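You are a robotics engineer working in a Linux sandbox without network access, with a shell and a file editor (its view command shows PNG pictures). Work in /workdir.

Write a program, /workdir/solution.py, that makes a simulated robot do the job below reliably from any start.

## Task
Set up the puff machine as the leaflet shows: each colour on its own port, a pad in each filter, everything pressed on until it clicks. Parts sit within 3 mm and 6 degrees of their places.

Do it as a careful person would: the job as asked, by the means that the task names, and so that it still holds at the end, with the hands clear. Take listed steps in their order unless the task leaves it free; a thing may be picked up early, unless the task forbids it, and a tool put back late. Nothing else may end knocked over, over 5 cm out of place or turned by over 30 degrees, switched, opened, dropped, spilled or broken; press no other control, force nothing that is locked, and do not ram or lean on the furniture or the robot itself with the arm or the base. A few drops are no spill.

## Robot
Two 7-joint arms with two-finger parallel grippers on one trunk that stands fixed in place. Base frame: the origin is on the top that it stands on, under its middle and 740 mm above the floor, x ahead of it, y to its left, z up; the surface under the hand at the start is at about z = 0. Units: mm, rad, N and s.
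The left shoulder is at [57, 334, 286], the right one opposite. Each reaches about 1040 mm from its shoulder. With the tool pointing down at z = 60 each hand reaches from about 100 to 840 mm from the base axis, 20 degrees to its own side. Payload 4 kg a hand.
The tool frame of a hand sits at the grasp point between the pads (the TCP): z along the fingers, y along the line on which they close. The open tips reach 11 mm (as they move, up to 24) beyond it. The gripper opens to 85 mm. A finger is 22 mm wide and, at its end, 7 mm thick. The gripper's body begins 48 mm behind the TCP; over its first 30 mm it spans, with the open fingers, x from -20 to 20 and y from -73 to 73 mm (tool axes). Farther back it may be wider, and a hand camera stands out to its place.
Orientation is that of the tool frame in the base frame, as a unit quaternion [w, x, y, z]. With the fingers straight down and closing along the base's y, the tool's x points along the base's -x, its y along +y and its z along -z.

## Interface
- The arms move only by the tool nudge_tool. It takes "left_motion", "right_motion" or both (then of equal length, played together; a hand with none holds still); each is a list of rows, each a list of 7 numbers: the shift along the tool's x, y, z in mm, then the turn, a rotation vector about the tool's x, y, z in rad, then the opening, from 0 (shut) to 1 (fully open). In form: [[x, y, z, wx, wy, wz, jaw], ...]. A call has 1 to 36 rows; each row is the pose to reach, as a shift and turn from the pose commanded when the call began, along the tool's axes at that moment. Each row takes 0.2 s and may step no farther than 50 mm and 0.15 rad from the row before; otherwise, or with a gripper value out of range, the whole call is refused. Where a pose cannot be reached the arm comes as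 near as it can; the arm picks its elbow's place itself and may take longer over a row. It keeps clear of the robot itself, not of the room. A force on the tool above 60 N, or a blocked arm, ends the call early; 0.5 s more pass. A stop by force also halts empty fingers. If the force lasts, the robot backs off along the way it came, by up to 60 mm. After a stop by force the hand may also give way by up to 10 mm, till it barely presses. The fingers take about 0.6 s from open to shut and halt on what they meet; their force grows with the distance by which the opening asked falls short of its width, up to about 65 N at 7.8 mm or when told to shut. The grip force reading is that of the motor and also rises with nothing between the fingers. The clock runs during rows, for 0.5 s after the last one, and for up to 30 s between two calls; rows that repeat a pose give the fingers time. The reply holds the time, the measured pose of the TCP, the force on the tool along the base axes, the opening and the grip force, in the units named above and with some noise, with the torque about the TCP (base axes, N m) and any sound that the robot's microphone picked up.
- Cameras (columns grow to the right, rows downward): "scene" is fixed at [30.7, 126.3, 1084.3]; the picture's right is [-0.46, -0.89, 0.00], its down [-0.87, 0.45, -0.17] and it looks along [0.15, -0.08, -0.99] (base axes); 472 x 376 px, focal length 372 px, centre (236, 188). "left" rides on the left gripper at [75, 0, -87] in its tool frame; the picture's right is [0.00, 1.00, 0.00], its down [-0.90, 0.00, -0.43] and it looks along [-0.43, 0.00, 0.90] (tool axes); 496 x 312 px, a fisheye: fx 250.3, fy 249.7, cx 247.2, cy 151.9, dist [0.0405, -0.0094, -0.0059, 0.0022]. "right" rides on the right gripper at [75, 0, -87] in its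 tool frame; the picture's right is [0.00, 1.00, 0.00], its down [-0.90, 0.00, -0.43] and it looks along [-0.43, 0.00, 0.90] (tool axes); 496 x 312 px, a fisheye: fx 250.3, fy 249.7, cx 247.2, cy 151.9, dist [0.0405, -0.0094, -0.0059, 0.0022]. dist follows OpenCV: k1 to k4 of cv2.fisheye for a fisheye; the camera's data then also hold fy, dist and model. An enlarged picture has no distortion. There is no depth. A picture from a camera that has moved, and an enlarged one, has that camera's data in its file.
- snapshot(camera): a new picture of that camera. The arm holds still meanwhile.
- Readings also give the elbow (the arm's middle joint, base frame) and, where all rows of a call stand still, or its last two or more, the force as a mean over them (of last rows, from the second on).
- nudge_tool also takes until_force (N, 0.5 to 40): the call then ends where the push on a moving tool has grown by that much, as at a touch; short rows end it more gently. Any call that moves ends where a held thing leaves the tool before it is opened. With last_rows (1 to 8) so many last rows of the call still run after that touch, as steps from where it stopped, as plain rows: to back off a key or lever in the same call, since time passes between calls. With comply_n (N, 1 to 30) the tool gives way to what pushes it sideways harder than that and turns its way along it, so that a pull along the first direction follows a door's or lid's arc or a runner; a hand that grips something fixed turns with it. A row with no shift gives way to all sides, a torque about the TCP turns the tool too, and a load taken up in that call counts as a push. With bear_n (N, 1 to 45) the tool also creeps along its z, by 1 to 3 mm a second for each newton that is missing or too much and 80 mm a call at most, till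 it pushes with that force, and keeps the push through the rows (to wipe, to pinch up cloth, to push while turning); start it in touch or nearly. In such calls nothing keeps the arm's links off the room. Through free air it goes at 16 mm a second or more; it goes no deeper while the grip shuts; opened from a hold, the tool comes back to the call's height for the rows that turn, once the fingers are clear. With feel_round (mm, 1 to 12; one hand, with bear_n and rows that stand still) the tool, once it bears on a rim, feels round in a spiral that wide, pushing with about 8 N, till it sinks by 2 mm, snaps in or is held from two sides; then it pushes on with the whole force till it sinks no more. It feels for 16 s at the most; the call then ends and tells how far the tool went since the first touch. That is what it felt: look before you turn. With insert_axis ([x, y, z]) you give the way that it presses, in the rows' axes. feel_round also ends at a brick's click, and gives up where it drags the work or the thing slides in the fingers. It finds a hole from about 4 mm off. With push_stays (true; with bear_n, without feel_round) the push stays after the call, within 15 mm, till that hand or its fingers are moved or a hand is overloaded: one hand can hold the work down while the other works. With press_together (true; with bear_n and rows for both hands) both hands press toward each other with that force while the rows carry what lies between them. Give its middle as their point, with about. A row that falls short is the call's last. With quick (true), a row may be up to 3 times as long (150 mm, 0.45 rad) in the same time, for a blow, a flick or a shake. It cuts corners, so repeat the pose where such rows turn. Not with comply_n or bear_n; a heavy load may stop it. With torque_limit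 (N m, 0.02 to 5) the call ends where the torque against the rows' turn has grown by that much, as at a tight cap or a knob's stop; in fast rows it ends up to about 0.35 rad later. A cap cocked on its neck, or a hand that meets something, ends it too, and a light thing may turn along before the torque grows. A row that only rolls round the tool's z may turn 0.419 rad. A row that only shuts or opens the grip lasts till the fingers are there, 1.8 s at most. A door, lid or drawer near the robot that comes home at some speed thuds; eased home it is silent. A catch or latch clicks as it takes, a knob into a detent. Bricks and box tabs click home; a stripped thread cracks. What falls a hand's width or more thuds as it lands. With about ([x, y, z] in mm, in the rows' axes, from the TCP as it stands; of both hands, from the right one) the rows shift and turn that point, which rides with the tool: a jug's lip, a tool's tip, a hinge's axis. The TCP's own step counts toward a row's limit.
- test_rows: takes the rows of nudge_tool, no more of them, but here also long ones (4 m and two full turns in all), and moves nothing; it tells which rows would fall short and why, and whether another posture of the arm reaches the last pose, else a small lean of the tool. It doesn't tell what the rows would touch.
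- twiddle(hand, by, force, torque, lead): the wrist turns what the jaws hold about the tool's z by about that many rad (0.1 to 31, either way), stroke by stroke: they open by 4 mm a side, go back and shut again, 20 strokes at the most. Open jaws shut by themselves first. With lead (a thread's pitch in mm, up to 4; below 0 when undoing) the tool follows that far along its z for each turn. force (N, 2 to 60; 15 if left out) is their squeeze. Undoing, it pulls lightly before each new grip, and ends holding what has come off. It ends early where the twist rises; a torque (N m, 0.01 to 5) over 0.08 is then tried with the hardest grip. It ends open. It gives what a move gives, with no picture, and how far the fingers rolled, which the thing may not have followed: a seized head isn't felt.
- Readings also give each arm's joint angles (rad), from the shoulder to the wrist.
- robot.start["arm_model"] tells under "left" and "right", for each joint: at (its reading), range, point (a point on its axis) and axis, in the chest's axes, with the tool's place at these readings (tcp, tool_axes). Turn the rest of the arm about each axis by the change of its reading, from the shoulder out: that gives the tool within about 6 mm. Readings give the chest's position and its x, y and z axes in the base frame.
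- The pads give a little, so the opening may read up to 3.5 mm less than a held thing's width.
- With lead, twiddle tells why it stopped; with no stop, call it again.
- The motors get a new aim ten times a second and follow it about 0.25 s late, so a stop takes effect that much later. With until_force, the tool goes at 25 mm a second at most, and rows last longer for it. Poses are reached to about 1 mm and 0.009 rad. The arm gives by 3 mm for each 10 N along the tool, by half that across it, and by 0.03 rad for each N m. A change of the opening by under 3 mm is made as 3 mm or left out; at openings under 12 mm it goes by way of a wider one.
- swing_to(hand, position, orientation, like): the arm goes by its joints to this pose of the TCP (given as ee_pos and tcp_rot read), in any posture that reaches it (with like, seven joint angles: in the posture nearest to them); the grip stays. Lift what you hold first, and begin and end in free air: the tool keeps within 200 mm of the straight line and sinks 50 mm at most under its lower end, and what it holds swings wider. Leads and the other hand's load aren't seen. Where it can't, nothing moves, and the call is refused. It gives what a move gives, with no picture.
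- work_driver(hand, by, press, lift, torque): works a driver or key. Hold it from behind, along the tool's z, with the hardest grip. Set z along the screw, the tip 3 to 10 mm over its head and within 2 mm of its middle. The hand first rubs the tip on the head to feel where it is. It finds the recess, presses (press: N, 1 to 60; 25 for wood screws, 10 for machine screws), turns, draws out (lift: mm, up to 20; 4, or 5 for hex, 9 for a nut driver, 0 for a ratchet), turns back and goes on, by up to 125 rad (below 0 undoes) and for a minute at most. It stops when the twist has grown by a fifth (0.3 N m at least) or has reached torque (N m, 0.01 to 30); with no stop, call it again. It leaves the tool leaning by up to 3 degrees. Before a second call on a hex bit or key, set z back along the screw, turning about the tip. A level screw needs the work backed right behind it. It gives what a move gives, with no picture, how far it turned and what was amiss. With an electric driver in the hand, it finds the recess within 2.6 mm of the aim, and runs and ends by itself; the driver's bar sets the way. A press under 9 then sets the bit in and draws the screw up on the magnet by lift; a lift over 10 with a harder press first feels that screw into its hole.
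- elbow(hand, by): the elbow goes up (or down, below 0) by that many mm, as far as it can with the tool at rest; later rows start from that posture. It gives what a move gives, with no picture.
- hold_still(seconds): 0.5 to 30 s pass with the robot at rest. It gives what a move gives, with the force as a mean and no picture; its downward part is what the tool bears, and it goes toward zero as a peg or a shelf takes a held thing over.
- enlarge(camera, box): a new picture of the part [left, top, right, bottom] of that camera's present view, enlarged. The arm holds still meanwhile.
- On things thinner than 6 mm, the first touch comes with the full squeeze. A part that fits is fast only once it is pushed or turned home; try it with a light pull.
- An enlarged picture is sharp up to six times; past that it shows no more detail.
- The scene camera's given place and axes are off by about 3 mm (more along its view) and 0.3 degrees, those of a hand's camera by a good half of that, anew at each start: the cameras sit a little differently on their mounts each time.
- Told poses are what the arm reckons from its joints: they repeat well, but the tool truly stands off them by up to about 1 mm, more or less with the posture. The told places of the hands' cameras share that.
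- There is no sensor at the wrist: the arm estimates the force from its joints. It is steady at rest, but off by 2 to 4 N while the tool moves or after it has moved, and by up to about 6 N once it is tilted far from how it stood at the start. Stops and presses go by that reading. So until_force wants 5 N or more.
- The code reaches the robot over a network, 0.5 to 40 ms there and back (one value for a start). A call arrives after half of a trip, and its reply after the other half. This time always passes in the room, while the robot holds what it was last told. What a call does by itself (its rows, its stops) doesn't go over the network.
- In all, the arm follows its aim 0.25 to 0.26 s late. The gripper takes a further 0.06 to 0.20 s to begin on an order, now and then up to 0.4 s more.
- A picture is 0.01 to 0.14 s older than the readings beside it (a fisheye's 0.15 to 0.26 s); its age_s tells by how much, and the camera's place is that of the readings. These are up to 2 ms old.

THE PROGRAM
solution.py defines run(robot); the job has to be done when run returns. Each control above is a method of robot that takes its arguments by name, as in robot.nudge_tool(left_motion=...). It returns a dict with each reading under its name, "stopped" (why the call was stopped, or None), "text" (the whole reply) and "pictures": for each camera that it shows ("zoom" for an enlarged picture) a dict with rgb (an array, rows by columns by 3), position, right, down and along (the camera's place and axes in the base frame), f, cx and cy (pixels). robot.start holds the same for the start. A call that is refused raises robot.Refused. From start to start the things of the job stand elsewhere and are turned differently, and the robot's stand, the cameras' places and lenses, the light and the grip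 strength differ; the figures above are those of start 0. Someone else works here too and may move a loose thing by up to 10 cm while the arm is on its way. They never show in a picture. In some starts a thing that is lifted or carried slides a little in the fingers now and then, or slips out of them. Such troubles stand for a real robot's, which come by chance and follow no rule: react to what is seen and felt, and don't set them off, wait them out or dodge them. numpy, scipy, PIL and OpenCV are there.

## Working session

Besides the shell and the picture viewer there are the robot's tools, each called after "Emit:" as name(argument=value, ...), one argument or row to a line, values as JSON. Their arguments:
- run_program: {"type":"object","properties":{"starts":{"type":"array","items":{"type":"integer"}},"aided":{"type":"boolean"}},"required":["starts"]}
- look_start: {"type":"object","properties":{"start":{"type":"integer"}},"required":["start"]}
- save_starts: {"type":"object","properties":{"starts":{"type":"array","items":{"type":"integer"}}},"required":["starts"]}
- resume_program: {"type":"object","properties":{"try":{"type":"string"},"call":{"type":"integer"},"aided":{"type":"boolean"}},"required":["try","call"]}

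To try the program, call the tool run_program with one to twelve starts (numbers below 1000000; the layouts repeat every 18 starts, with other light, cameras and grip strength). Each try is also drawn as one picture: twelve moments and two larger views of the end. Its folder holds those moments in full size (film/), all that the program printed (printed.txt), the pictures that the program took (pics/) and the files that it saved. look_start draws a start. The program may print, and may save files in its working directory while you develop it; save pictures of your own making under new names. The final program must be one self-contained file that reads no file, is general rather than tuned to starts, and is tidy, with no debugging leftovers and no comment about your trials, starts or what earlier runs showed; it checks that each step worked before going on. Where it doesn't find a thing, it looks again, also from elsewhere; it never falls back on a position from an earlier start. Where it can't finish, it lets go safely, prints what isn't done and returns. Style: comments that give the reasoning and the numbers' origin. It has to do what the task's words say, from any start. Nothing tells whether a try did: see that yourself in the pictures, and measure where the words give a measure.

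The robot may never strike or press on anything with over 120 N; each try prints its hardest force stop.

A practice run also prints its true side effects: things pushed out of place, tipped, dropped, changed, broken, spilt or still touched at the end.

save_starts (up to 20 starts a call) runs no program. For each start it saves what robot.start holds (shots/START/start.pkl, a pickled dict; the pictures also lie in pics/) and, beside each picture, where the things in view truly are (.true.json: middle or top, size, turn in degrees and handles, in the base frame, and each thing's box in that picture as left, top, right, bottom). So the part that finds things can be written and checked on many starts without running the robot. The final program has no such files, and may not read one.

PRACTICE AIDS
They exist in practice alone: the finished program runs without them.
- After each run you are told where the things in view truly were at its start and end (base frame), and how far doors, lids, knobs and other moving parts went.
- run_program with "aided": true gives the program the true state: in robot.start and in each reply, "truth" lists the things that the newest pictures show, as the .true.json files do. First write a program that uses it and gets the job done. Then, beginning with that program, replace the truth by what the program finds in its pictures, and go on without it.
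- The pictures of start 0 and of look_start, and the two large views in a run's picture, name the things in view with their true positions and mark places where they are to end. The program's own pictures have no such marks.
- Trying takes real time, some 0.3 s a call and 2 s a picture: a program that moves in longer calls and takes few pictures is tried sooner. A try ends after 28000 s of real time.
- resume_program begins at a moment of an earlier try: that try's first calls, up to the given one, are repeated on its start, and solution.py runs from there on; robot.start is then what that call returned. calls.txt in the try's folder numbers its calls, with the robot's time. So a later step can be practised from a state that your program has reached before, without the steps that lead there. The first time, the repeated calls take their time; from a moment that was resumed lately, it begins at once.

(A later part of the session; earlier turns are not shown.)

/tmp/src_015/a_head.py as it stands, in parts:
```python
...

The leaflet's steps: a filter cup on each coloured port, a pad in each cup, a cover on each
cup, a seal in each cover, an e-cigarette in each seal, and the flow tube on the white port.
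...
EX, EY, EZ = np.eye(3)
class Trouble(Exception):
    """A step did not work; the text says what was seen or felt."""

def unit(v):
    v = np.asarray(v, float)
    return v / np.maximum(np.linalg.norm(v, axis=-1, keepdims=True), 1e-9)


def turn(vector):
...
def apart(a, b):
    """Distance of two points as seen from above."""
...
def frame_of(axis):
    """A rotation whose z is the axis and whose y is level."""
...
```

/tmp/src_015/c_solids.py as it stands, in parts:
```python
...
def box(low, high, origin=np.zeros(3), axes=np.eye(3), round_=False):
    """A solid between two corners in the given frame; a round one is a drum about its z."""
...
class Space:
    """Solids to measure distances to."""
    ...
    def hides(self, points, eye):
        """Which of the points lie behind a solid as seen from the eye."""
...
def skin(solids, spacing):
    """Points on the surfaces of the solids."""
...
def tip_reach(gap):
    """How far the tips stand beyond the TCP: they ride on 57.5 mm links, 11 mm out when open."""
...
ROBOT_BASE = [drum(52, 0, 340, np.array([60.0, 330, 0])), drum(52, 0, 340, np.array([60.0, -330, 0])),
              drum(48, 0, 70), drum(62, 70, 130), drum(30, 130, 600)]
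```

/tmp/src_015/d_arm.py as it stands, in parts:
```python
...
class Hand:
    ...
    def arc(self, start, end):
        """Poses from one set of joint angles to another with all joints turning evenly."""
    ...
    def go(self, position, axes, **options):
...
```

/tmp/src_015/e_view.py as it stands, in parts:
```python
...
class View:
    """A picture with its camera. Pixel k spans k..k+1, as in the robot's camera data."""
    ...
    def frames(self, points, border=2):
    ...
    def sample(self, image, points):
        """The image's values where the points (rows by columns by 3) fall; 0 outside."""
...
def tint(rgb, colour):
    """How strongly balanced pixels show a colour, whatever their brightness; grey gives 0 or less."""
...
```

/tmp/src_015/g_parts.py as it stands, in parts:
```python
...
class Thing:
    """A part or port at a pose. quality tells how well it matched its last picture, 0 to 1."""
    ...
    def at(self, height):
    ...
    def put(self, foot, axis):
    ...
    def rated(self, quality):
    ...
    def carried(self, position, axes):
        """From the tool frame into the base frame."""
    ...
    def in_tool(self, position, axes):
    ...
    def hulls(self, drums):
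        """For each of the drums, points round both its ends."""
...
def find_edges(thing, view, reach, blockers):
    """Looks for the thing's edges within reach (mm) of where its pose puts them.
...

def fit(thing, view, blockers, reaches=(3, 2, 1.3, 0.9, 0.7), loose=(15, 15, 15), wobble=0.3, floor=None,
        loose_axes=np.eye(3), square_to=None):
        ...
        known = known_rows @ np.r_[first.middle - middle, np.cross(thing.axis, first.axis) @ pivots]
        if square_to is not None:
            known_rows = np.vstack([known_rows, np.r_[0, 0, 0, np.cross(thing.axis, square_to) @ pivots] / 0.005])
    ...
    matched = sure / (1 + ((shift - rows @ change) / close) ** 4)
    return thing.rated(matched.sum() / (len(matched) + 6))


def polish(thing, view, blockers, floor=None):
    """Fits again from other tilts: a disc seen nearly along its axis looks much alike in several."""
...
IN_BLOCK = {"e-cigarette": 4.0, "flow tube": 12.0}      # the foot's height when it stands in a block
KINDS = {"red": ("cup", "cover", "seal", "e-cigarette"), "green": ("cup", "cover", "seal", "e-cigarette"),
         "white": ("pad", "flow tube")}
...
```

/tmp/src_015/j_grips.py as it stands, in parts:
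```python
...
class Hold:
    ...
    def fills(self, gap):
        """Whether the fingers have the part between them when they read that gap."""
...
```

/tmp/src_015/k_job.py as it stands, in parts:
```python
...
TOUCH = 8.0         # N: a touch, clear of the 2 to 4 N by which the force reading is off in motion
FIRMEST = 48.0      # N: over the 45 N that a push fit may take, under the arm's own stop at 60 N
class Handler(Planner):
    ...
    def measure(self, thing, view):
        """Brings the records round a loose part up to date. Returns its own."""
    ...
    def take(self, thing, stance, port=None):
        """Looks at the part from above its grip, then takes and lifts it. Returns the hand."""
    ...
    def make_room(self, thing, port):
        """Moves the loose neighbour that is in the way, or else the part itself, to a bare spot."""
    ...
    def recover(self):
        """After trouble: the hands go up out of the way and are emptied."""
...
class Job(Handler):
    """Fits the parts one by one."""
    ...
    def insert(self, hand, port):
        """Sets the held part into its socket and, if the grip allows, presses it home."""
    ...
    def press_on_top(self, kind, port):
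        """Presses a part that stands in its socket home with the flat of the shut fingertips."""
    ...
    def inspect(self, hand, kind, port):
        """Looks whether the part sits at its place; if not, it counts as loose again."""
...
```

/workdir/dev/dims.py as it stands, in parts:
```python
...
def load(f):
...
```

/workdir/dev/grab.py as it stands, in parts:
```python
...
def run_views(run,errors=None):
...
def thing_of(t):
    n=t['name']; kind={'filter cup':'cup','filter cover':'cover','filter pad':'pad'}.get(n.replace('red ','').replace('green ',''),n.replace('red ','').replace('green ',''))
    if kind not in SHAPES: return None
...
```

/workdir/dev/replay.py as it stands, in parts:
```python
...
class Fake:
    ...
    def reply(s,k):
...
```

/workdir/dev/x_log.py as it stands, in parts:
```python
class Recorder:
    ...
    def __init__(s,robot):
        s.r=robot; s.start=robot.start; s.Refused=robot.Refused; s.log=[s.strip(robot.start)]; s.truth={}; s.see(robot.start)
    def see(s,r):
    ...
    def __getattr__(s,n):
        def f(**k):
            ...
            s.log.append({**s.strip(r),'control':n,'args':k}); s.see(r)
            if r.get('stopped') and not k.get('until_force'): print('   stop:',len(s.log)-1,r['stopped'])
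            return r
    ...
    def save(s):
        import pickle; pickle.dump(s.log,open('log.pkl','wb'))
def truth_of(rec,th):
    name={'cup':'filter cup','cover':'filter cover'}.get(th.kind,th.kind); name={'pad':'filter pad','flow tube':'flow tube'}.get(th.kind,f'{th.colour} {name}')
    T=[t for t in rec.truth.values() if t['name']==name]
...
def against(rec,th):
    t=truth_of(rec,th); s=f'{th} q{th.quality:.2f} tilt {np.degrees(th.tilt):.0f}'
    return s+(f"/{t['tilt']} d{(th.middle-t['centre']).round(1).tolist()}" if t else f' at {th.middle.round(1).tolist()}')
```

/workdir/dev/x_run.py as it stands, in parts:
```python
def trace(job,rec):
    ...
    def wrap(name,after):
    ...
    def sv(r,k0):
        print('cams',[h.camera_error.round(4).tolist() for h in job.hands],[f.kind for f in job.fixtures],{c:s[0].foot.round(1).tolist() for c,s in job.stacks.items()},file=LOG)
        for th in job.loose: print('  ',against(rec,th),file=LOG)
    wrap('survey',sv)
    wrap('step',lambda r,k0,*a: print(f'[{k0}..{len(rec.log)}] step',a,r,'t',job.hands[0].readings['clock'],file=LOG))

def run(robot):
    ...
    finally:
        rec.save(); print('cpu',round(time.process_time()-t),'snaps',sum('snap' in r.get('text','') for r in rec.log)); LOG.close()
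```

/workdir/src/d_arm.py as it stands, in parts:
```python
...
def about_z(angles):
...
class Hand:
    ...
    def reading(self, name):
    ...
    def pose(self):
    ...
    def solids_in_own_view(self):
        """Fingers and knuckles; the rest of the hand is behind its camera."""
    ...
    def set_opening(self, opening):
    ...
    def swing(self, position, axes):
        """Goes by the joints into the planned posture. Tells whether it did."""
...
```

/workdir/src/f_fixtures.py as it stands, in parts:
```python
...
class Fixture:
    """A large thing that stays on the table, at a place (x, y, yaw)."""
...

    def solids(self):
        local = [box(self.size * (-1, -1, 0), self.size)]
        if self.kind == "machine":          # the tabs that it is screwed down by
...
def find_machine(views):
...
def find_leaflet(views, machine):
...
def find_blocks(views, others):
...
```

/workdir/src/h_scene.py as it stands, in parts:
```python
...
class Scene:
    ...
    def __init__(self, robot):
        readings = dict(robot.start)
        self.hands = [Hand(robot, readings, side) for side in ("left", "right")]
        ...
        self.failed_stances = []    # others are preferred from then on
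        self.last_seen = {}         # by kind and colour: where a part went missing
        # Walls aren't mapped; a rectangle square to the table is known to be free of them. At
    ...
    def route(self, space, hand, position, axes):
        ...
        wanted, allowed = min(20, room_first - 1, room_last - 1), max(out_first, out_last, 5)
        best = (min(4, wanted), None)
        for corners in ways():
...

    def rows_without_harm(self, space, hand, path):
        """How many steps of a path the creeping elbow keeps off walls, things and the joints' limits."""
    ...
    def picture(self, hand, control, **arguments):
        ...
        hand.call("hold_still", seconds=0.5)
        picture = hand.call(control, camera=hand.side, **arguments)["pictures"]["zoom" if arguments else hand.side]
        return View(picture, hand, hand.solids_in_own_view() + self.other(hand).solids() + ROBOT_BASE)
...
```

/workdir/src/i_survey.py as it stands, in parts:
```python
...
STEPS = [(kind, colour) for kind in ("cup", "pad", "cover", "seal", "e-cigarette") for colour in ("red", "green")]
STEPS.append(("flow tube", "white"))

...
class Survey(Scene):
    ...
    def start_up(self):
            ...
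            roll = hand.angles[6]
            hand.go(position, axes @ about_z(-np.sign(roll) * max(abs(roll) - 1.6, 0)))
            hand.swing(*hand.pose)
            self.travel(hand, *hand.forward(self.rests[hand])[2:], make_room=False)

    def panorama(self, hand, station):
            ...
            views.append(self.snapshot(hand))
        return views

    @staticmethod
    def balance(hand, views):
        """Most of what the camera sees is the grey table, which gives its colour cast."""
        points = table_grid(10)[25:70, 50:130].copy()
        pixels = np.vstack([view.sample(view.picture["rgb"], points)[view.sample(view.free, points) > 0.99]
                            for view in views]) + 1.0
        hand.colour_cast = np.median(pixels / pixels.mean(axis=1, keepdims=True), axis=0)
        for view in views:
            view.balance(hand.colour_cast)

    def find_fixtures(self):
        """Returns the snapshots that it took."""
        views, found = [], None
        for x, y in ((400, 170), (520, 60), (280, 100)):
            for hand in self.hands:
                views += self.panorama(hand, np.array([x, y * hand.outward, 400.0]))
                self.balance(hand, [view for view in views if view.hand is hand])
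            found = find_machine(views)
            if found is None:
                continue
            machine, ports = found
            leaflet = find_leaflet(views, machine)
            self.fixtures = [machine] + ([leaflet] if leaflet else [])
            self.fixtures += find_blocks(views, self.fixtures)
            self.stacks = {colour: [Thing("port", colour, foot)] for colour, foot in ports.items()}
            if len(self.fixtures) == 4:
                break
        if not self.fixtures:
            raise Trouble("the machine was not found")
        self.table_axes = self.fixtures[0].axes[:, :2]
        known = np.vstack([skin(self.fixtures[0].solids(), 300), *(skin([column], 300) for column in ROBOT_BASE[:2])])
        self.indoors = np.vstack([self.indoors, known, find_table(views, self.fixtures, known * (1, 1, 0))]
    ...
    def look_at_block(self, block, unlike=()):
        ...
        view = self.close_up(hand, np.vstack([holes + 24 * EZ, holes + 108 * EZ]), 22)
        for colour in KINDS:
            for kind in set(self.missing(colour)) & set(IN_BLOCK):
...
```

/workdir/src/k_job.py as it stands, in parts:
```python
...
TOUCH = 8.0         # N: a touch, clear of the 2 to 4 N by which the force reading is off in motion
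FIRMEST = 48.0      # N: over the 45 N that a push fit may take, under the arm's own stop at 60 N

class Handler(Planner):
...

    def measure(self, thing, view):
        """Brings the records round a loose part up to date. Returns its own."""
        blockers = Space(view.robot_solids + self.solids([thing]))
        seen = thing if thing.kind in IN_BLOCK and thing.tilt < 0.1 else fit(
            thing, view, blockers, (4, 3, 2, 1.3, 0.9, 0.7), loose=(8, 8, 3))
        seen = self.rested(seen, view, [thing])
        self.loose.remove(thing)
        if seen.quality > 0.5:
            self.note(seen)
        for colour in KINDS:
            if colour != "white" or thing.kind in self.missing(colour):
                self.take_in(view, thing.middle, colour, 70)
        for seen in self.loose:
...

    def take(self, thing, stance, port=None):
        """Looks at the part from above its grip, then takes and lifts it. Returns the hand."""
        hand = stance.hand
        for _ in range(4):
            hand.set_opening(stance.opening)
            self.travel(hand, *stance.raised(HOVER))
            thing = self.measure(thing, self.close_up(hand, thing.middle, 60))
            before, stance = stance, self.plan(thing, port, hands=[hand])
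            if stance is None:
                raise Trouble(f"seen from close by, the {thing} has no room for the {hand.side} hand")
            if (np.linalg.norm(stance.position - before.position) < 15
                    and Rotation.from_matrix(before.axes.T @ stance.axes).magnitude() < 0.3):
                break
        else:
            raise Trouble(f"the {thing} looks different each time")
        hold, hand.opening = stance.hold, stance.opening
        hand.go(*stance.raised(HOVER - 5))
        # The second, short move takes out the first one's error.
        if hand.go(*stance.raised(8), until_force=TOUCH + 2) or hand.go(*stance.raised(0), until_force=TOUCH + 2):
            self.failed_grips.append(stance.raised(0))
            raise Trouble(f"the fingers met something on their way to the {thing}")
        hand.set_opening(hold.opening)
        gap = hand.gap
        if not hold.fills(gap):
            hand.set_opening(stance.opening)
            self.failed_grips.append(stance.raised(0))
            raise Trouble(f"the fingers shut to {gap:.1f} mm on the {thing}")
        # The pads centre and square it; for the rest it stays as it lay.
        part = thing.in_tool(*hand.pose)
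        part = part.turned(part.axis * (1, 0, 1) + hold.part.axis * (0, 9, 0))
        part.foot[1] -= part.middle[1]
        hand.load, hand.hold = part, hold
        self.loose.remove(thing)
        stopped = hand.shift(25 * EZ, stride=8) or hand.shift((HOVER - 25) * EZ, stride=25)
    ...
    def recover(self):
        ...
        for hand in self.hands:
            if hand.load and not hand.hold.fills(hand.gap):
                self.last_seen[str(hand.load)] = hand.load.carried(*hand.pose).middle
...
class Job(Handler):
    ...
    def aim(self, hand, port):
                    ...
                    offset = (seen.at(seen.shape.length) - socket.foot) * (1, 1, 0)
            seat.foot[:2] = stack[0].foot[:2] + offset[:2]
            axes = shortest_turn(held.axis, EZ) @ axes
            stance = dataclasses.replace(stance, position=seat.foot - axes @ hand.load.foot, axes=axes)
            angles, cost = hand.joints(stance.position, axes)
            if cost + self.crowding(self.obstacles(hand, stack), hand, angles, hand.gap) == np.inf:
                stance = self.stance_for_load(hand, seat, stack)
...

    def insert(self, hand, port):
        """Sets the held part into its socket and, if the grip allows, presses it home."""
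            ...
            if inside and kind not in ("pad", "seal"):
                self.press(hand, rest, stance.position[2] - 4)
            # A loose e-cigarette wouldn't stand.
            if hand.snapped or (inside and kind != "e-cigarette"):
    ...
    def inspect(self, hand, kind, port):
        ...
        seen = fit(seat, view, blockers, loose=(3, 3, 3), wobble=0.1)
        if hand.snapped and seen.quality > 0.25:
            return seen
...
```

```bash
cd /workdir; cat > dev/sub.py <<'E'
def sub(f,a,b,n=1):
    f='/workdir/'+f; s=open(f).read(); assert s.count(a)==n,(f,a,s.count(a)); open(f,'w').write(s.replace(a,b))
def between(f,a,b,new):
    f='/workdir/'+f; s=open(f).read(); i=s.index(a); j=s.index(b,i) if b else len(s); open(f,'w').write(s[:i]+new+s[j:])
E
python - <<'E'
exec(open('/workdir/dev/sub.py').read())
f='src/h_scene.py'
between(f,'        best = (min(4, wanted), None)','    def rows_without_harm','''        needed, best = min(4, wanted), None
        for number, corners in enumerate(ways()):
            if best and needed > (wanted if number < 5 else min(wanted, 12)):      # a detour has to be worth it
                break
            corners = [first, *corners, last]
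            legs = [hand.arc(a, b) for a, b in zip(corners, corners[1:]) if np.abs(a - b).max() > 1e-3] or [[last]]
            path = np.vstack([first] + legs)
            samples, least = np.vstack([path[1:], (path[1:] + path[:-1]) / 2]), wanted
            for k in np.argsort(np.arange(len(samples)) % 5, kind="stable"):       # coarse first
                clear, outdoors = room(samples[k])
                least = min(least, clear, wanted - 2 * (outdoors - allowed))
                if least < needed:
                    break
            else:
                needed, best = least + 1, legs
        if best is None:
            raise Trouble(f"the {hand.side} hand has no clear way to {position.round()}")
        return best

''')
f='src/i_survey.py'
between(f,'        known = np.vstack([skin(self.fixtures[0]','        return views\n\n    def calibrate','''        standing = [solid for fixture in self.fixtures if fixture.kind != "leaflet" for solid in fixture.solids()]
        known = np.vstack([skin(standing + ROBOT_BASE[:2], 300) * (1, 1, 0), 520 * EX])
        self.indoors = np.vstack([self.indoors, find_table(views, self.fixtures, known)])
''')
sub(f,'''            hand.go(position, axes @ about_z(-np.sign(roll) * max(abs(roll) - 1.6, 0)))
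            hand.swing(*hand.pose)
''','''            axes = axes @ about_z(-np.sign(roll) * max(abs(roll) - 1.6, 0))
            if not hand.swing(position, axes):
                hand.go(position, axes)
''')
f='src/g_parts.py'
between(f,'def fit(thing','        if square_to is not None:','''def colour_share(thing, view, blockers):
    """How much of the thing's painted side that is in view shows its colour."""
    points = np.vstack([thing.at(height) + 0.7 * (hull[:24:3] - thing.at(low))
                        for (_, low, high), hull in zip(thing.shape.painted, thing.hulls(thing.shape.painted))
                        for height in np.linspace(low, high, 4)])
    points = points[view.frames(points) & ~blockers.hides(points + 3 * unit(view.eye - points), view.eye)]
    if len(points) < 4:
        return 1.0
    rgb = view.sample(view.rgb, points[None])[0]
    if thing.colour == "white":
        return float(np.mean(np.maximum(tint(rgb, "red"), tint(rgb, "green")) < 0.15))
    return float(np.mean(tint(rgb, thing.colour) > 0.04))


def fit(thing, view, blockers, reaches=(3, 2, 1.3, 0.9, 0.7), loose=(15, 15, 15), wobble=0.3, floor=None,
        loose_axes=np.eye(3), anchor=None, square_to=None):
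    """The pose near the given one whose edges lie on those of the picture.

    loose (mm, along loose_axes, at the height anchor on its axis) and wobble (rad) tell how well
    the given pose is known; floor is the height that its lowest point rests on, square_to a
    direction that its axis is square to.
    """
    first, anchor = thing, thing.shape.length / 2 if anchor is None else anchor
    for reach in reaches:
        points, across, shift, sure, outer = find_edges(thing, view, reach, blockers)
        if sure.sum() < 8:
            return first.put(first.foot, first.axis).rated(0.0)
        # The unknowns: a shift of its middle and a turn about two pivots through that.
        middle, pivots = thing.middle, frame_of(thing.axis)[:, :2]
        rows = np.column_stack([across, np.cross(points - middle, across) @ pivots])
        scaled = loose_axes.T / np.reshape(loose, (3, 1))
        known_rows = np.vstack([scaled @ np.hstack([np.eye(3), np.cross(pivots.T, thing.at(anchor) - middle).T]),
                                np.eye(5)[3:] / wobble])
        known = np.r_[scaled @ (first.at(anchor) - thing.at(anchor)), np.cross(thing.axis, first.axis) @ pivots / wobble]
''')
sub(f,'''    return thing.rated(matched.sum() / (len(matched) + 6))
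''','''    # Edges alone would find a pad in the bore of an empty cup.
    return thing.rated(matched.sum() / (len(matched) + 6) * min(colour_share(thing, view, blockers) / 0.35, 1))
''')

f='src/k_job.py'
sub(f,'FIRMEST = 48.0 ','FIRMEST = 50.0 ')
between(f,'    def measure(self','        for colour in KINDS:','''    def measure(self, thing, view):
        """Brings the records round a loose part up to date. Returns its own."""
        blockers = Space(view.robot_solids + self.solids([thing]))
        seen = thing if thing.kind in IN_BLOCK and thing.tilt < 0.1 and thing.bottom < 24 else fit(
            thing, view, blockers, (4, 3, 2, 1.3, 0.9, 0.7), loose=(8, 8, 3))
        # In or on its socket a part rests on nothing flat, and hardly shows against its own colour.
        on_stack = any(apart(thing.foot, stack[0].foot) < 12 for stack in self.stacks.values())
        seen = polish(seen, view, blockers) if on_stack else self.rested(seen, view, [thing])
        self.loose.remove(thing)
        if seen.quality > (0.35 if on_stack else 0.5):
            self.note(seen)
''')
between(f,'    def take(self','        # The pads centre','''    def take(self, thing, stance, port=None):
        """Looks at the part from above its grip, then takes and lifts it. Returns the hand."""
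        hand = stance.hand
        for _ in range(4):
            hand.set_opening(stance.opening)
            try:
                self.travel(hand, *stance.raised(HOVER))
            except Trouble:
                self.failed_stances.append(stance)
                raise
            thing = self.measure(thing, self.close_up(hand, thing.middle, 60))
            before, stance = stance, self.plan(thing, port, hands=[hand])
            if stance is None:
                raise Trouble(f"seen from close by, the {thing} has no room for the {hand.side} hand")
            if (np.linalg.norm(stance.position - before.position) < 15
                    and Rotation.from_matrix(before.axes.T @ stance.axes).magnitude() < 0.3):
                break
        else:
            raise Trouble(f"the {thing} looks different each time")
        hold = hand.hold = stance.hold
        hand.opening = stance.opening
        hand.go(*stance.raised(HOVER - 5))
        # The second, short move takes out the first one's error.
        if hand.go(*stance.raised(8), until_force=TOUCH + 2) or hand.go(*stance.raised(0), until_force=TOUCH + 2):
            self.failed_stances.append(stance)
            raise Trouble(f"the fingers met something on their way to the {thing}")
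        hand.set_opening(hold.opening)
        if not hand.filled:
            gap = hand.gap
            hand.set_opening(stance.opening)
            self.failed_stances.append(stance)
            raise Trouble(f"the fingers shut to {gap:.1f} mm on the {thing}")
''')
sub(f,'        hand.load, hand.hold = part, hold\n','        hand.load = part\n')
between(f,'    @staticmethod\n    def measure_load','    @staticmethod\n    def let_go','''    @staticmethod
    def measure_load(hand, view):
        """Where the held part sits in the fingers; it may have slid, or turned about their closing line."""
        position, axes = hand.pose
        held, blockers = hand.load.carried(position, axes), Space(view.robot_solids)
        anchor = float(np.clip((position + (tip_reach(hand.gap) - 10) * axes[:, 2] - held.foot) @ held.axis,
                               *GRIPS[held.kind].wall))
        between_pads = {"anchor": anchor, "square_to": axes[:, 1],
                        "loose_axes": np.column_stack([np.cross(axes[:, 1], held.axis), axes[:, 1], held.axis])}

        def match(thing):
            """Its sides along the pads look the same however it slid, so only the other edges count."""
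            _, across, shift, sure, _ = find_edges(thing, view, 0.8, blockers)
            weight = 1 - (across @ axes[:, 1]) ** 2
            return (weight * sure * (np.abs(shift) < 0.45)).sum() / (weight.sum() + 4)

        best = fit(held, view, blockers, (2, 1.3, 0.9, 0.7), loose=(1, 1, 1.5), wobble=0.03, **between_pads)
        if match(best) < 0.75:
            starts = [held.put(held.at(anchor) - slide * EZ - anchor * axis, axis) for slide in (0, 4, 8, 12, -4)
                      for axis in turn(np.outer((0, 0.07, -0.07, 0.2, -0.2, 0.4, -0.4), axes[:, 1])) @ held.axis]
            other = max((fit(start, view, blockers, loose=(2, 1, 4), wobble=0.1, **between_pads) for start in starts), key=match)
            if match(other) > match(best) + 0.1:
                best = other
        if best.quality < 0.3:
            raise Trouble(f"the {hand.load} does not show in the fingers")
        hand.load = best.in_tool(position, axes)

''')
sub(f,'if hand.load and not hand.hold.fills(hand.gap):','if hand.load and not hand.filled:')
sub(f,'''            seat.foot[:2] = stack[0].foot[:2] + offset[:2]
''','''            seat.foot[:2] = stack[0].foot[:2] + offset[:2]
            if kind == "cover" and colour_share(stack[-1], view, Space(view.robot_solids + held.solids())) < 0.4:
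                self.last_seen["pad"] = stack.pop().middle
                raise Trouble(f"the pad is no longer in the {port} cup")
''')
between(f,'    @staticmethod\n    def press(','    def insert','''    @staticmethod
    def press(hand, rest, deepest, steer):
        """Pushes down in small steps till it snaps.

        Under load the arm wanders outward by 0.1 mm a newton. A socket that holds the hand is
        yielded to; a part that would cock instead needs the hand steered back onto its line.
        """
        line = hand.pose[0]
        while not hand.snapped and hand.pose[0][2] > deepest:
            force = hand.reading("force") - rest
            # The arm gives 0.15 mm a newton across the tool; two thirds of that per step don't overshoot.
            aside = 0.1 * np.sign(force) * np.maximum(np.abs(force) - 2.5, 0) + steer * (line - hand.pose[0])
            if force[2] > FIRMEST or hand.shift(np.clip(aside, -1.2, 1.2) * (1, 1, 0) - 2 * EZ):
                break

''')
sub(f,'''                self.press(hand, rest, stance.position[2] - 4)
            # A loose''','''                self.press(hand, rest, stance.position[2] - 4, steer=0.8 * (kind in IN_BLOCK))
            # A loose''')
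sub(f,'''        self.press(hand, rest, stance.position[2] - 4)
        hand.shift((0.35''','''        self.press(hand, rest, stance.position[2] - 4, steer=1.0)
        hand.shift((0.35''')
between(f,'        if hand.snapped and seen.quality > 0.25:',None,'''        if hand.snapped:
            return seen
        seen = polish(seen, view, blockers)
        # Tighter than the task's 3 mm and 6 degrees by what the picture may be off.
        if seen.quality > 0.35 and np.linalg.norm(seen.foot - seat.foot) < 2.7 and seen.tilt < 0.08:
            return seen
        if seen.quality > 0.35:
            self.note(seen)
        self.last_seen[str(seat)] = seat.middle
        raise Trouble(f"the {seat} does not sit at its place")

    def attempt(self, kind, port):
        """One go at a step: fits the part, or makes room for taking it."""
        seat = self.seat(kind, port)
        if not any(str(thing) == str(seat) for thing in self.loose):
            self.search(kind, seat.colour, self.last_seen.pop(str(seat), None))
        plans = [(thing, self.plan(thing, port)) for thing in self.loose if str(thing) == str(seat)]
        if not plans:
            raise Lost(f"the {seat} is not to be seen")
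        thing, stance = min(plans, key=lambda pair: pair[1].cost if pair[1] else np.inf)
        if stance is None:
            self.make_room(thing, port)
            return
        hand = self.take(thing, stance, port)
        self.insert(hand, port)
        if kind != "pad" and not hand.snapped:
            hand = self.press_on_top(kind, port)
        self.inspect(hand, kind, port)
        self.stacks[port].append(seat)

    def undone(self):
        return [(kind, port) for kind, port in STEPS if all(thing.kind != kind for thing in self.stacks.get(port, []))]

    def assemble(self):
        """Goes through the steps in their order; a port is left as it is once a step on it won't work."""
        patience, troubled = dict.fromkeys(STEPS, 12), False
        while True:
            given_up = {port for kind, port in self.undone() if patience[kind, port] <= 0}
            steps = [(kind, port) for kind, port in self.undone() if port not in given_up]
            if not steps:
                return
            patience[steps[0]] -= 1
            try:
                if troubled:
                    self.recover()
                troubled = False
                self.attempt(*steps[0])
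            except Trouble as trouble:
                print(f"Trying again: {trouble}.")
                patience[steps[0]] -= 4 * isinstance(trouble, Lost)
                troubled = True

    def finish(self):
        """Leaves the hands empty and clear, and tells what isn't done."""
        for action in [self.recover] + [functools.partial(self.rest, hand) for hand in self.hands]:
            try:
                action()
            except Trouble as trouble:
                print(f"At the end {trouble}.")
        for kind, port in self.undone():
            print(f"Not done: the {kind} over the {port} port.")


def run(robot):
    work(Job(robot))


def work(job):
    try:
        job.survey()
        job.assemble()
    except Trouble as trouble:
        print(f"Giving up: {trouble}.")
    job.finish()
''')
sub('src/a_head.py','''

def unit(v):''','''

class Lost(Trouble):
    """A part was looked for all over the table in vain."""


def unit(v):''')
f='dev/x_run.py'
sub(f,'''    wrap('step',lambda r,k0,*a: print(f'[{k0}..{len(rec.log)}] step',a,r,'t',job.hands[0].readings['clock'],file=LOG))
''','''    wrap('attempt',lambda r,k0,*a: print(f'[{k0}..{len(rec.log)}] done',a,'t',job.hands[0].readings['clock'],file=LOG))
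    th=lambda t:(t.kind,t.colour,t.foot.copy(),t.axis.copy(),t.quality)
    def snap(name):
        f=getattr(job,name)
        def g(*a,**k):
            rec.states.append(dict(name=name,k=len(rec.log),args=[th(x) if isinstance(x,Thing) else x.side if isinstance(x,Hand) else x if isinstance(x,str) else None for x in a],
                fix=[(x.kind,x.place,x.size) for x in job.fixtures],loose=[th(t) for t in job.loose],stacks={c:[th(t) for t in s] for c,s in job.stacks.items()},indoors=job.indoors,axes=job.table_axes,
                rests=list(job.rests.values()),readings={a:b for a,b in job.hands[0].readings.items() if a not in('pictures','arm_model','truth','text')},cams=[(h.camera_error,h.colour_cast) for h in job.hands],
                loads=[(h.load and th(h.load),h.opening,h.hold and (th(h.hold.part),h.hold.width,h.hold.opening,h.hold.gap,h.hold.cost,h.hold.fitting)) for h in job.hands],last_seen=dict(job.last_seen)))
            try: return f(*a,**k)
            except Trouble as e:
                if name=='attempt': print(f'[..{len(rec.log)}] TROUBLE',e,file=LOG)
                raise
        setattr(job,name,g)
    for n in('attempt','measure','measure_load','inspect','recover','search','aim'): snap(n)
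''')
sub(f,"""        for th in job.loose: print('  ',against(rec,th),file=LOG)""","""        k=job.indoors@job.table_axes; print('table',(np.array([k.min(0),k.max(0)])@job.table_axes.T)[:,:2].round().tolist(),'rests',[round(a[0],1) for a in job.rests.values()],file=LOG)
        for th in job.loose: print('  ',against(rec,th),file=LOG)""")
sub(f,"print('cpu',round(time.process_time()-t),'snaps',sum('snap' in r.get('text','') for r in rec.log))","print('cpu',round(time.process_time()-t),'snaps',sum('snap' in r.get('text','') for r in rec.log),'swings',sum(r.get('control')=='swing_to' for r in rec.log))")
f='dev/x_log.py'
sub(f,"s.truth={}; ","s.truth={}; s.states=[]; ")
sub(f,"pickle.dump(s.log,open('log.pkl','wb'))","pickle.dump(s.log,open('log.pkl','wb')); pickle.dump(s.states,open('states.pkl','wb'))")
sub(f,"            if r.get('stopped') and not k.get('until_force'): print('   stop:',len(s.log)-1,r['stopped'])","            if r.get('stopped') and not k.get('until_force') and not k.get('feel_round'): print('   stop:',len(s.log)-1,r['stopped'][:110])")
E
cat > dev/state.py <<'E'
# states(run): the saved states; job_at(run,state): a Job as it was then; job.robot replays from there
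exec(open('/workdir/dev/grab.py').read())
def states(run): return pickle.load(open(f'/workdir/runs/{run}/states.pkl','rb'))
mk=lambda t:Thing(*t[:4]).rated(t[4])
def job_at(run,d,fake=None):
    fake=fake or Fake(run); fake.k=d['k']-1; job=Job(fake); job.fake=fake
    for k,p,s in d['fix']: x=Fixture(k,p); x.size=s; job.fixtures.append(x)
    job.loose=[mk(t) for t in d['loose']]; job.stacks={c:[mk(t) for t in s] for c,s in d['stacks'].items()}; job.indoors=d['indoors']; job.table_axes=d['axes']
    job.rests=dict(zip(job.hands,d['rests'])); job.hands[0].readings.update(d['readings']); job.last_seen=dict(d['last_seen'])
    for h,(e,c),(l,o,hold) in zip(job.hands,d['cams'],d['loads']):
        h.camera_error,h.colour_cast=e,c; h.load=l and mk(l); h.opening=o; h.hold=hold and Hold(mk(hold[0]),*hold[1:])
    return job
def view_at(job,k):
    r=job.fake.reply(k); h=job.hands[r['args']['camera']=='right']
    v=View(list(r['pictures'].values())[0],h,h.solids_in_own_view()+job.other(h).solids()+ROBOT_BASE); v.truth=r.get('truth',[]); return v
def true_name(th):
    name={'cup':'filter cup','cover':'filter cover'}.get(th.kind,th.kind); return {'pad':'filter pad','flow tube':'flow tube'}.get(th.kind,f'{th.colour} {name}')
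def versus(th,truth):
    T=[t for t in truth if t['name']==true_name(th)]; s=f'q{th.quality:.2f} tilt {np.degrees(th.tilt):.1f}'
    if not T: return s
    t=min(T,key=lambda t:np.linalg.norm(t['centre']-th.middle)); return s+f"/{t['tilt']} d{(th.middle-t['centre']).round(1).tolist()}"
E
cat > /tmp/t.py <<'E'
exec(open('/workdir/dev/grab.py').read())
for run in ('015_start2','015_start1','015_start3','015_start5','013_start6','013_start8'):
    V,f=run_views(run,[[0]*6]*2)
    vs=[v for v in V.values() if v.fisheye is not None][:8]
    machine,ports=find_machine(vs); fx=[machine,find_leaflet(vs,machine)]; fx+=find_blocks(vs,fx)
    standing = [solid for fixture in fx if fixture.kind != "leaflet" for solid in fixture.solids()]
    known = np.vstack([skin(standing + ROBOT_BASE[:2], 300) * (1, 1, 0), 520 * EX])
    print(run,find_table(vs,fx,known)[:,:2].round().tolist())
E
python /tmp/t.py; python dev/build.py dev/x_log.py dev/x_run.py
```

```text
015_start2 [[-90.0, -389.0], [1178.0, 398.0]]
015_start1 [[703.0, -683.0], [-95.0, 592.0]]
015_start3 [[533.0, -635.0], [-7.0, 642.0]]
015_start5 [[754.0, -532.0], [-54.0, 740.0]]
013_start6 [[758.0, -536.0], [-58.0, 741.0]]
013_start8 [[755.0, -683.0], [-13.0, 587.0]]
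```

```bash
cd /workdir; python - <<'E'
exec(open('/workdir/dev/sub.py').read())
between('src/i_survey.py','        standing = [solid','        return views\n\n    def calibrate','''        known = np.vstack([fixture.corners() for fixture in self.fixtures] + [380 * EY, -380 * EY, 520 * EX])
        self.indoors = np.vstack([self.indoors, find_table(views, self.fixtures, known)])
''')
sub('src/f_fixtures.py','''    def solids(self):
        local = [box(self.size''','''    def corners(self):
        """Points on the table that it surely covers."""
        xs, ys = ((-200, 200), (0, 150)) if self.kind == "leaflet" else np.outer(self.size[:2], (-1, 1))
        return self.origin + np.array(list(itertools.product(xs, ys, [0]))) @ self.axes.T

    def solids(self):
        local = [box(self.size''')
E
sed -i 's/^    standing = .*$//; s/^    known = .*$/    known = np.vstack([fixture.corners() for fixture in fx] + [380 * EY, -380 * EY, 520 * EX])/' /tmp/t.py; python /tmp/t.py; python dev/build.py dev/x_log.py dev/x_run.py
```

```text
015_start2 [[-89.0, -387.0], [1182.0, 398.0]]
015_start1 [[702.0, -687.0], [-94.0, 593.0]]
015_start3 [[754.0, -636.0], [-7.0, 642.0]]
015_start5 [[755.0, -533.0], [-57.0, 740.0]]
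013_start6 [[762.0, -536.0], [-57.0, 737.0]]
013_start8 [[757.0, -683.0], [-12.0, 584.0]]
```

Emit:
run_program(
  starts=[1,2,3,5],
  aided=true,
)

```text
start 1: the program ran to its end; ended at 1689 s after 810 calls; force stops 0; side effects: none; picture: runs/018_start1/film.png
truly, at the start (base frame, mm): filter pad middle [367.0, 121.0, 7.0], turned 73.0 degrees; filter pad middle [381.0, -150.0, 7.0], turned -52.0 degrees; green filter cup middle [262.0, 101.0, 15.0], turned 151.0 degrees; green filter cover middle [155.0, -447.0, 15.0], turned 128.0 degrees; green seal middle [248.0, -354.0, 10.0], turned 156.0 degrees; green e-cigarette middle [300.0, 270.0, 56.0], turned -90.0 degrees; red filter cup middle [367.0, -194.0, 15.0], turned 25.0 degrees; red filter cover middle [158.0, -12.0, 15.0], turned 11.0 degrees; red seal middle [361.0, 112.0, 23.0], turned 179.0 degrees; red e-cigarette middle [289.0, -392.0, 56.0], turned -92.0 degrees; flow tube middle [287.0, -437.0, 58.0], turned -92.0 degrees; puff machine leaflet middle [584.0, -68.0, 133.0], turned -82.0 degrees; parts block middle [290.0, -347.0, 12.0], turned -92.0 degrees; parts block middle [300.0, 225.0, 12.0], turned -90.0 degrees
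truly, at the end (base frame, mm): filter pad middle [266.0, 28.0, 75.0], turned 43.0 degrees; green filter cup middle [265.0, 28.0, 59.0], turned 90.0 degrees; green filter cover middle [548.0, 275.0, 15.0], turned 26.0 degrees; green seal middle [248.0, -354.0, 10.0], turned 156.0 degrees; green e-cigarette middle [300.0, 270.0, 56.0], turned -90.0 degrees; red filter cup middle [265.0, -58.0, 59.0], turned 20.0 degrees; red filter cover middle [265.0, -58.0, 83.0], turned 37.0 degrees; red seal middle [265.0, -58.0, 101.0], turned -17.0 degrees; red e-cigarette middle [265.0, -58.0, 152.0], turned -101.0 degrees; flow tube middle [265.0, -134.0, 90.0], turned -103.0 degrees
Trying again: the green cover does not go into its socket.
[282] set down green cover at [475. 350.  14.]
Trying again: the right hand has no clear way to [ 138. -530.  400.].
Trying again: the green cover does not go into its socket.
[324] set down green cover at [475. 350.  14.]
Trying again: the green cover does not go into its socket.
[364] set down green cover at [475. 350.  14.]
Trying again: the green cover does not go into its socket.
[404] set down green cover at [474. 275.  14.]
Trying again: the green cover does not go into its socket.
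[446] set down green cover at [551. 275.  15.]
Trying again: the green cover does not go into its socket.
[487] set down green cover at [551. 275.  14.]
Trying again: the green cover does not go into its socket.
[527] set down green cover at [550. 275.  14.]
Trying again: the green cover does not go into its socket.
[567] set down green cover at [549. 274.  14.]
Trying again: the green cover does not go into its socket.
[607] set down green cover at [551. 275.  14.]
Trying again: the green cover does not go into its socket.
[648] set down green cover at [550. 275.  14.]
Trying again: the green cover does not go into its socket.
[688] set down green cover at [550. 275.  14.]
Trying again: the red seal is no longer where it was.
[698..724] search ('seal', 'red')
Not done: the cover over the green port.
Not done: the seal over the green port.
Not done: the e-cigarette over the green port.
cpu 134 snaps 6 swings 24

start 2: the program ran to its end; ended at 644 s after 446 calls; force stops 0; side effects: none; picture: runs/018_start2/film.png
truly, at the start (base frame, mm): filter pad middle [810.0, 112.0, 7.0], turned 59.0 degrees; filter pad middle [196.0, 82.0, 7.0], turned 126.0 degrees; green filter cup middle [722.0, -94.0, 15.0], turned 15.0 degrees; green filter cover middle [532.0, 208.0, 15.0], turned -65.0 degrees; green seal middle [596.0, -22.0, 9.0], turned 82.0 degrees; green e-cigarette middle [910.0, 7.0, 56.0], turned 174.0 degrees; red filter cup middle [646.0, 109.0, 15.0], turned 165.0 degrees; red filter cover middle [916.0, -159.0, 15.0], turned 156.0 degrees; red seal middle [706.0, 56.0, 9.0], turned 43.0 degrees; red e-cigarette middle [209.0, -109.0, 56.0], turned -155.0 degrees; flow tube middle [168.0, -128.0, 58.0], turned -155.0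 degrees; puff machine leaflet middle [602.0, -278.0, 133.0], turned 169.0 degrees; parts block middle [249.0, -90.0, 12.0], turned -155.0 degrees
truly, at the end (base frame, mm): filter pad middle [542.0, 35.0, 75.0], turned -1.0 degrees; filter pad middle [628.0, 34.0, 75.0], turned -129.0 degrees; green filter cup middle [628.0, 35.0, 59.0], turned 14.0 degrees; green filter cover middle [628.0, 35.0, 83.0], turned -40.0 degrees; green seal middle [596.0, -22.0, 9.0], turned 82.0 degrees; green e-cigarette middle [910.0, 7.0, 56.0], turned 174.0 degrees; red filter cup middle [542.0, 35.0, 59.0], turned 175.0 degrees; red filter cover middle [542.0, 35.0, 83.0], turned 131.0 degrees; red seal middle [706.0, 56.0, 9.0], turned 43.0 degrees; red e-cigarette middle [209.0, -109.0, 56.0], turned -155.0 degrees; flow tube middle [466.0, 35.0, 90.0], turned -119.0 degrees
Trying again: the fingers shut to 36.4 mm on the pad.
Trying again: the pad is no longer where it was.
[235..242] search ('pad', 'white')
Trying again: no hand has room to take the red seal.
Trying again: no hand has room to take the red seal.
Trying again: no hand has room to take the red seal.
Trying again: no hand has room to take the red seal.
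Trying again: no hand has room to take the red seal.
Trying again: no hand has room to take the red seal.
Trying again: no hand has room to take the red seal.
Trying again: no hand has room to take the red seal.
Trying again: no hand has room to take the red seal.
Trying again: no hand has room to take the red seal.
Trying again: no hand has room to take the red seal.
Trying again: no hand has room to take the red seal.
Trying again: no hand has room to take the green seal.
Trying again: no hand has room to take the green seal.
Trying again: no hand has room to take the green seal.
Trying again: no hand has room to take the green seal.
Trying again: no hand has room to take the green seal.
Trying again: no hand has room to take the green seal.
Trying again: no hand has room to take the green seal.
Trying again: no hand has room to take the green seal.
Trying again: no hand has room to take the green seal.
Trying again: no hand has room to take the green seal.
Trying again: no hand has room to take the green seal.
Trying again: no hand has room to take the green seal.
Not done: the seal over the red port.
Not done: the seal over the green port.
Not done: the e-cigarette over the red port.
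Not done: the e-cigarette over the green port.
cpu 115 snaps 5 swings 16

start 3: the program ran to its end; ended at 928 s after 582 calls; force stops 0; side effects: none; picture: runs/018_start3/film.png
truly, at the start (base frame, mm): filter pad middle [508.0, 16.0, 7.0], turned 128.0 degrees; filter pad middle [211.0, -300.0, 7.0], turned 155.0 degrees; green filter cup middle [516.0, 65.0, 15.0], turned 172.0 degrees; green filter cover middle [465.0, -137.0, 15.0], turned -27.0 degrees; green seal middle [420.0, -368.0, 10.0], turned 90.0 degrees; green e-cigarette middle [274.0, 344.0, 56.0], turned -69.0 degrees; red filter cup middle [474.0, -30.0, 15.0], turned -39.0 degrees; red filter cover middle [219.0, -57.0, 15.0], turned -161.0 degrees; red seal middle [283.0, 428.0, 9.0], turned 29.0 degrees; red e-cigarette middle [342.0, -364.0, 56.0], turned -96.0 degrees; flow tube middle [337.0, -409.0, 58.0], turned -96.0 degrees; parts block middle [290.0, 302.0, 12.0], turned -69.0 degrees; parts block middle [348.0, -320.0, 12.0], turned -96.0 degrees; puff machine leaflet middle [659.0, -39.0, 133.0], turned -90.0 degrees
truly, at the end (base frame, mm): filter pad middle [316.0, 77.0, 76.0], turned 158.0 degrees; green filter cup middle [315.0, 78.0, 59.0], turned -168.0 degrees; green filter cover middle [447.0, -3.0, 15.0], turned -101.0 degrees; green seal middle [420.0, -368.0, 10.0], turned 90.0 degrees; green e-cigarette middle [274.0, 344.0, 56.0], turned -69.0 degrees; red filter cup middle [315.0, -8.0, 59.0], turned -44.0 degrees; red filter cover middle [315.0, -8.0, 83.0], turned -161.0 degrees; red seal middle [315.0, -8.0, 101.0], turned 48.0 degrees; red e-cigarette middle [315.0, -8.0, 151.0], turned -99.0 degrees; flow tube middle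 [315.0, -84.0, 91.0], turned -87.0 degrees
Trying again: the fingers shut to 36.4 mm on the pad.
Trying again: the pad is no longer where it was.
[220..227] search ('pad', 'white')
   stop: 298 stopped in row 4 (left hand): the held thing left the tool; the commanded pose is now the measured one
Trying again: the left hand was stopped on its way: stopped in row 4 (left hand): the held thing left the tool; the commanded pose is now the measured one.
[299..306] search ('cover', 'green')
[316] set down green cover at [450.   0.  32.]
[335] set down green cover at [450.   0.  17.]
[354] set down green cover at [450.   0.  17.]
[369] set down green cover at [450.  -0.  17.]
[388] set down green cover at [449.   0.  17.]
[407] set down green cover at [449.   0.  17.]
[422] set down green cover at [450.   0.  18.]
[437] set down green cover at [450.   0.  18.]
[452] set down green cover at [451.   1.  17.]
[471] set down green cover at [450.  -0.  18.]
[486] set down green cover at [450.  -0.  18.]
Not done: the cover over the green port.
Not done: the seal over the green port.
Not done: the e-cigarette over the green port.
cpu 145 snaps 6 swings 23

start 5: the program ran to its end; ended at 1308 s after 730 calls; force stops 0; side effects: none; picture: runs/018_start5/film.png
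truly, at the start (base frame, mm): filter pad middle [112.0, 200.0, 7.0], turned 67.0 degrees; filter pad middle [184.0, -181.0, 7.0], turned 121.0 degrees; green filter cup middle [435.0, -23.0, 15.0], turned 33.0 degrees; green filter cover middle [437.0, 99.0, 15.0], turned 138.0 degrees; green seal middle [324.0, -67.0, 9.0], turned -49.0 degrees; green e-cigarette middle [331.0, 403.0, 56.0], turned -98.0 degrees; red filter cup middle [232.0, -46.0, 15.0], turned -169.0 degrees; red filter cover middle [440.0, 310.0, 15.0], turned -153.0 degrees; red seal middle [171.0, 192.0, 9.0], turned 0.0 degrees; red e-cigarette middle [292.0, -265.0, 56.0], turned -82.0 degrees; flow tube middle [298.0, -310.0, 58.0], turned -82.0 degrees; puff machine leaflet middle [611.0, 167.0, 133.0], turned -83.0 degrees; parts block middle [325.0, 359.0, 12.0], turned -98.0 degrees; parts block middle [285.0, -221.0, 12.0], turned -82.0 degrees
truly, at the end (base frame, mm): filter pad middle [314.0, 179.0, 75.0], turned 68.0 degrees; filter pad middle [315.0, 93.0, 75.0], turned 126.0 degrees; green filter cup middle [315.0, 178.0, 59.0], turned 97.0 degrees; green filter cover middle [315.0, 178.0, 83.0], turned -158.0 degrees; green seal middle [315.0, 179.0, 101.0], turned -54.0 degrees; green e-cigarette middle [681.0, -233.0, 5.0], turned -91.0 degrees; red filter cup middle [315.0, 92.0, 59.0], turned -160.0 degrees; red filter cover middle [315.0, 92.0, 83.0], turned -158.0 degrees; red seal middle [315.0, 92.0, 101.0], turned -21.0 degrees; red e-cigarette middle [491.0, -152.0, 5.0], turned 180.0 degrees; flow tube middle [315.0, 16.0, 90.0], turned -86.0 degrees
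Trying again: the red e-cigarette does not go into its socket.
[387] set down red e-cigarette at [ 476. -175.   40.]
Trying again: the red e-cigarette is no longer where it was.
Trying again: the fingers shut to 0.0 mm on the red e-cigarette.
Trying again: the fingers shut to 0.0 mm on the red e-cigarette.
Trying again: the fingers shut to 0.0 mm on the red e-cigarette.
Trying again: seen from close by, the red e-cigarette has no room for the right hand.
Trying again: no hand has room to take the red e-cigarette.
Trying again: seen from close by, the red e-cigarette has no room for the right hand.
Trying again: no hand has room to take the red e-cigarette.
Trying again: the fingers shut to 0.0 mm on the red e-cigarette.
Trying again: the fingers shut to 0.0 mm on the red e-cigarette.
Trying again: the fingers shut to 0.0 mm on the red e-cigarette.
Trying again: the green e-cigarette does not go into its socket.
[552] set down green e-cigarette at [ 676. -224.   22.]
Trying again: seen from close by, the green e-cigarette has no room for the left hand.
Trying again: the fingers shut to 0.0 mm on the green e-cigarette.
Trying again: the green e-cigarette looks different each time.
Trying again: the green e-cigarette looks different each time.
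Trying again: the green e-cigarette looks different each time.
Trying again: the green e-cigarette looks different each time.
Trying again: the fingers shut to 0.0 mm on the green e-cigarette.
Trying again: seen from close by, the green e-cigarette has no room for the left hand.
Trying again: the fingers shut to 0.0 mm on the green e-cigarette.
Trying again: the left hand has no clear way to [ 646. -227.  112.].
Trying again: the green e-cigarette looks different each time.
Not done: the e-cigarette over the red port.
Not done: the e-cigarette over the green port.
cpu 279 snaps 7 swings 26
```

```bash
cd /workdir; grep -n -A14 "done ('cover', 'red')" runs/018_start1/trace.txt | cut -c1-230; echo; grep -A14 "done ('seal', 'green')" runs/018_start5/trace.txt | cut -c1-230;  grep -B12 "done ('seal', 'red')" runs/018_start5/trace.txt | cut -c1-330; echo; grep -A14 "done ('cover', 'red')" runs/018_start3/trace.txt | cut -c1-230
```

```text
51:[218..245] done ('cover', 'red') t 425.3
52-  [251] seen green cover q0.86 tilt 0/0 d[-0.2, 0.2, -0.5]
53-  [245] took green cover right slant -29.7 lean 30 gap 51.7 open 68 cost 2.8 foot [11.   0.  23.8]
54-  [260] load slant -30.5 foot [10.2  0.1 24.9] gap 51.7 green cover q0.78 tilt 1/1 d[-0.1, 0.1, -0.8]
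55-  [257] aim lean 30 socket-port [-0.8  0.7]
56-  [268] load slant -30.7 foot [ 9.4  0.1 25.3] gap 51.7 green cover q0.83 tilt 0/0 d[-0.7, 1.3, -0.6]
57-  [265] aim lean 31 socket-port [-0.6  0.6]
58-  [276] load slant -30.3 foot [ 9.3  0.1 25.3] gap 51.7 green cover q0.85 tilt 0/0 d[-1.2, 1.5, -0.6]
59-  [273] aim lean 30 socket-port [-0.7  0.5]
60-[..281] TROUBLE the green cover does not go into its socket
61-[..288] TROUBLE the right hand has no clear way to [ 138. -530.  400.]
62-  [293] seen green cover q0.91 tilt 0/0 d[0.7, 0.8, -0.5]
63-  [289] took green cover right slant -30.3 lean 30 gap 51.7 open 68 cost 2.5 foot [11.1  0.  23.9]
64-  [302] load slant -30.3 foot [10.7 -0.  24.9] gap 51.7 green cover q0.85 tilt 0/1 d[-0.8, 0.7, -1.3]
65-  [299] aim lean 30 socket-port [-0.7  0.8]

[307..344] done ('seal', 'green') t 564.8
  [348] seen red e-cigarette q0.64 tilt 1/0 d[-0.7, 0.7, 0.0]
  [344] took red e-cigarette left slant 14.6 lean 16 gap 9.8 open 24 cost 1.6 foot [-17.    0.   95.1]
  [357] load slant 11.8 foot [-13.1   0.4  97.1] gap 9.8 red e-cigarette q0.63 tilt 3/1 d[-1.2, -0.8, -1.0]
  [360] load slant -8.4 foot [ 13.9   0.2 106.2] gap 9.8 red e-cigarette q0.44 tilt 20/4 d[-2.1, -11.1, -7.2]
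  [363] load slant -6.0 foot [  9.6   0.4 107.5] gap 9.8 red e-cigarette q0.30 tilt 2/24 d[-0.5, -6.3, -11.8]
  [354] aim lean 6 socket-port [-0.4  0.8]
  [366] press 19.3:2(-2,0) -1.8:2(-1,0) -3.3:2(-1,-0) -5.5:1(-0,-2)
  [372] load slant -5.5 foot [  8.8   0.2 107.6] gap 9.8 red e-cigarette q0.31 tilt 1/22 d[-0.7, -5.8, -11.7]
  [369] aim lean 6 socket-port [-0.8  0.6]
  [375] press 19.1:3(-0,-1) -1.6:2(-0,-0) -4.0:3(-0,0) -5.4:2(-1,-1)
  [381] load slant -2.2 foot [  2.9   0.4 108. ] gap 9.8 red e-cigarette q0.39 tilt 3/21 d[-0.0, -3.6, -11.9]
  [378] aim lean 2 socket-port [-0.8  0.7]
  [384] press 19.6:2(-3,0) -1.9:2(-1,-0) -3.8:2(-2,0) -5.6:3(-2,-0)
[..387] TROUBLE the red e-cigarette does not go into its socket
  [256] aim lean 0 socket-port [ 0.7 -1. ]
  [262] press 9.8:-0(-0,1) 0.1:2(-1,-1) 0.0:6(-2,-2) 0.0:9(-2,-4) -1.1:10(-0,-3)*
  [261] touch at [0.1 0.3 0.1] 
  [268] inspect green cover q0.87 tilt 0/0 d[0.6, 0.6, -1.2] [ 0.5 -0.7 -1. ] [315.0, 178.0, 83.0]
[244..270] done ('cover', 'green') t 439.9
  [274] seen red seal q0.82 tilt 90/90 d[0.1, 0.4, 0.4]
  [270] took red seal right slant 89.8 lean 0 gap 16.4 open 35 cost 7.2 foot [-21.7   0.   16.1]
  [283] load slant 86.5 foot [-23.7   0.4  18.7] gap 16.4 red seal q0.73 tilt 4/0 d[0.1, 1.2, -1.2]
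  [280] aim lean 86 socket-port [ 0.8 -0.9]
  [285] touch at [-0.2  0.7  4.7] 
  [292] press 13.8:-1(-1,-0) 5.8:1(0,1) 5.8:4(-0,0) 5.8:7(-0,0) 5.7:10(-1,-0) 5.6:14(-1,0) 5.6:17(-1,0) 4.7:18(-2,-1) 4.4:21(-2,-2) 4.4:23(-3,-2) 3.0:24(-3,-3) 0.6:25(-3,-4) -0.8:28(-3,-5)*
  [305] inspect red seal q0.49 tilt 2/0 d[-0.2, 0.3, -0.3] [ 0.3 -1.3 -0.1] [315.0, 92.0, 101.0]
[270..307] done ('seal', 'red') t 490.1

[258..288] done ('cover', 'red') t 487.6
  [292] seen green cover q0.86 tilt 0/0 d[2.0, -0.5, -0.5]
  [288] took green cover left slant 0.2 lean 0 gap 52.1 open 68 cost 1.1 foot [ 0.1  0.  24. ]
[..299] TROUBLE the left hand was stopped on its way: stopped in row 4 (left hand): the held thing left the tool; the commanded pose is now the measured one
  [310] seen green cover q0.87 tilt 180/180 d[1.3, -0.6, -0.5]
  [306] took green cover left slant -179.9 lean 0 gap 52.1 open 68 cost 1.8 foot [0.7 0.  1.8]
[299..321] done ('cover', 'green') t 539.4
  [325] seen green cover q0.84 tilt 180/180 d[1.5, -0.6, -0.5]
  [329] seen green cover q0.84 tilt 180/180 d[1.7, -0.3, -0.5]
  [321] took green cover left slant 179.7 lean 0 gap 52.1 open 68 cost 2.0 foot [-0.3  0.   1.2]
[321..340] done ('cover', 'green') t 569.6
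  [344] seen green cover q0.71 tilt 180/180 d[1.6, -0.3, -0.5]
  [348] seen green cover q0.80 tilt 180/180 d[1.6, -0.1, -0.5]
  [340] took green cover left slant 179.8 lean 0 gap 52.1 open 68 cost 2.0 foot [0.3 0.  0.7]
[340..359] done ('cover', 'green') t 602.7
```

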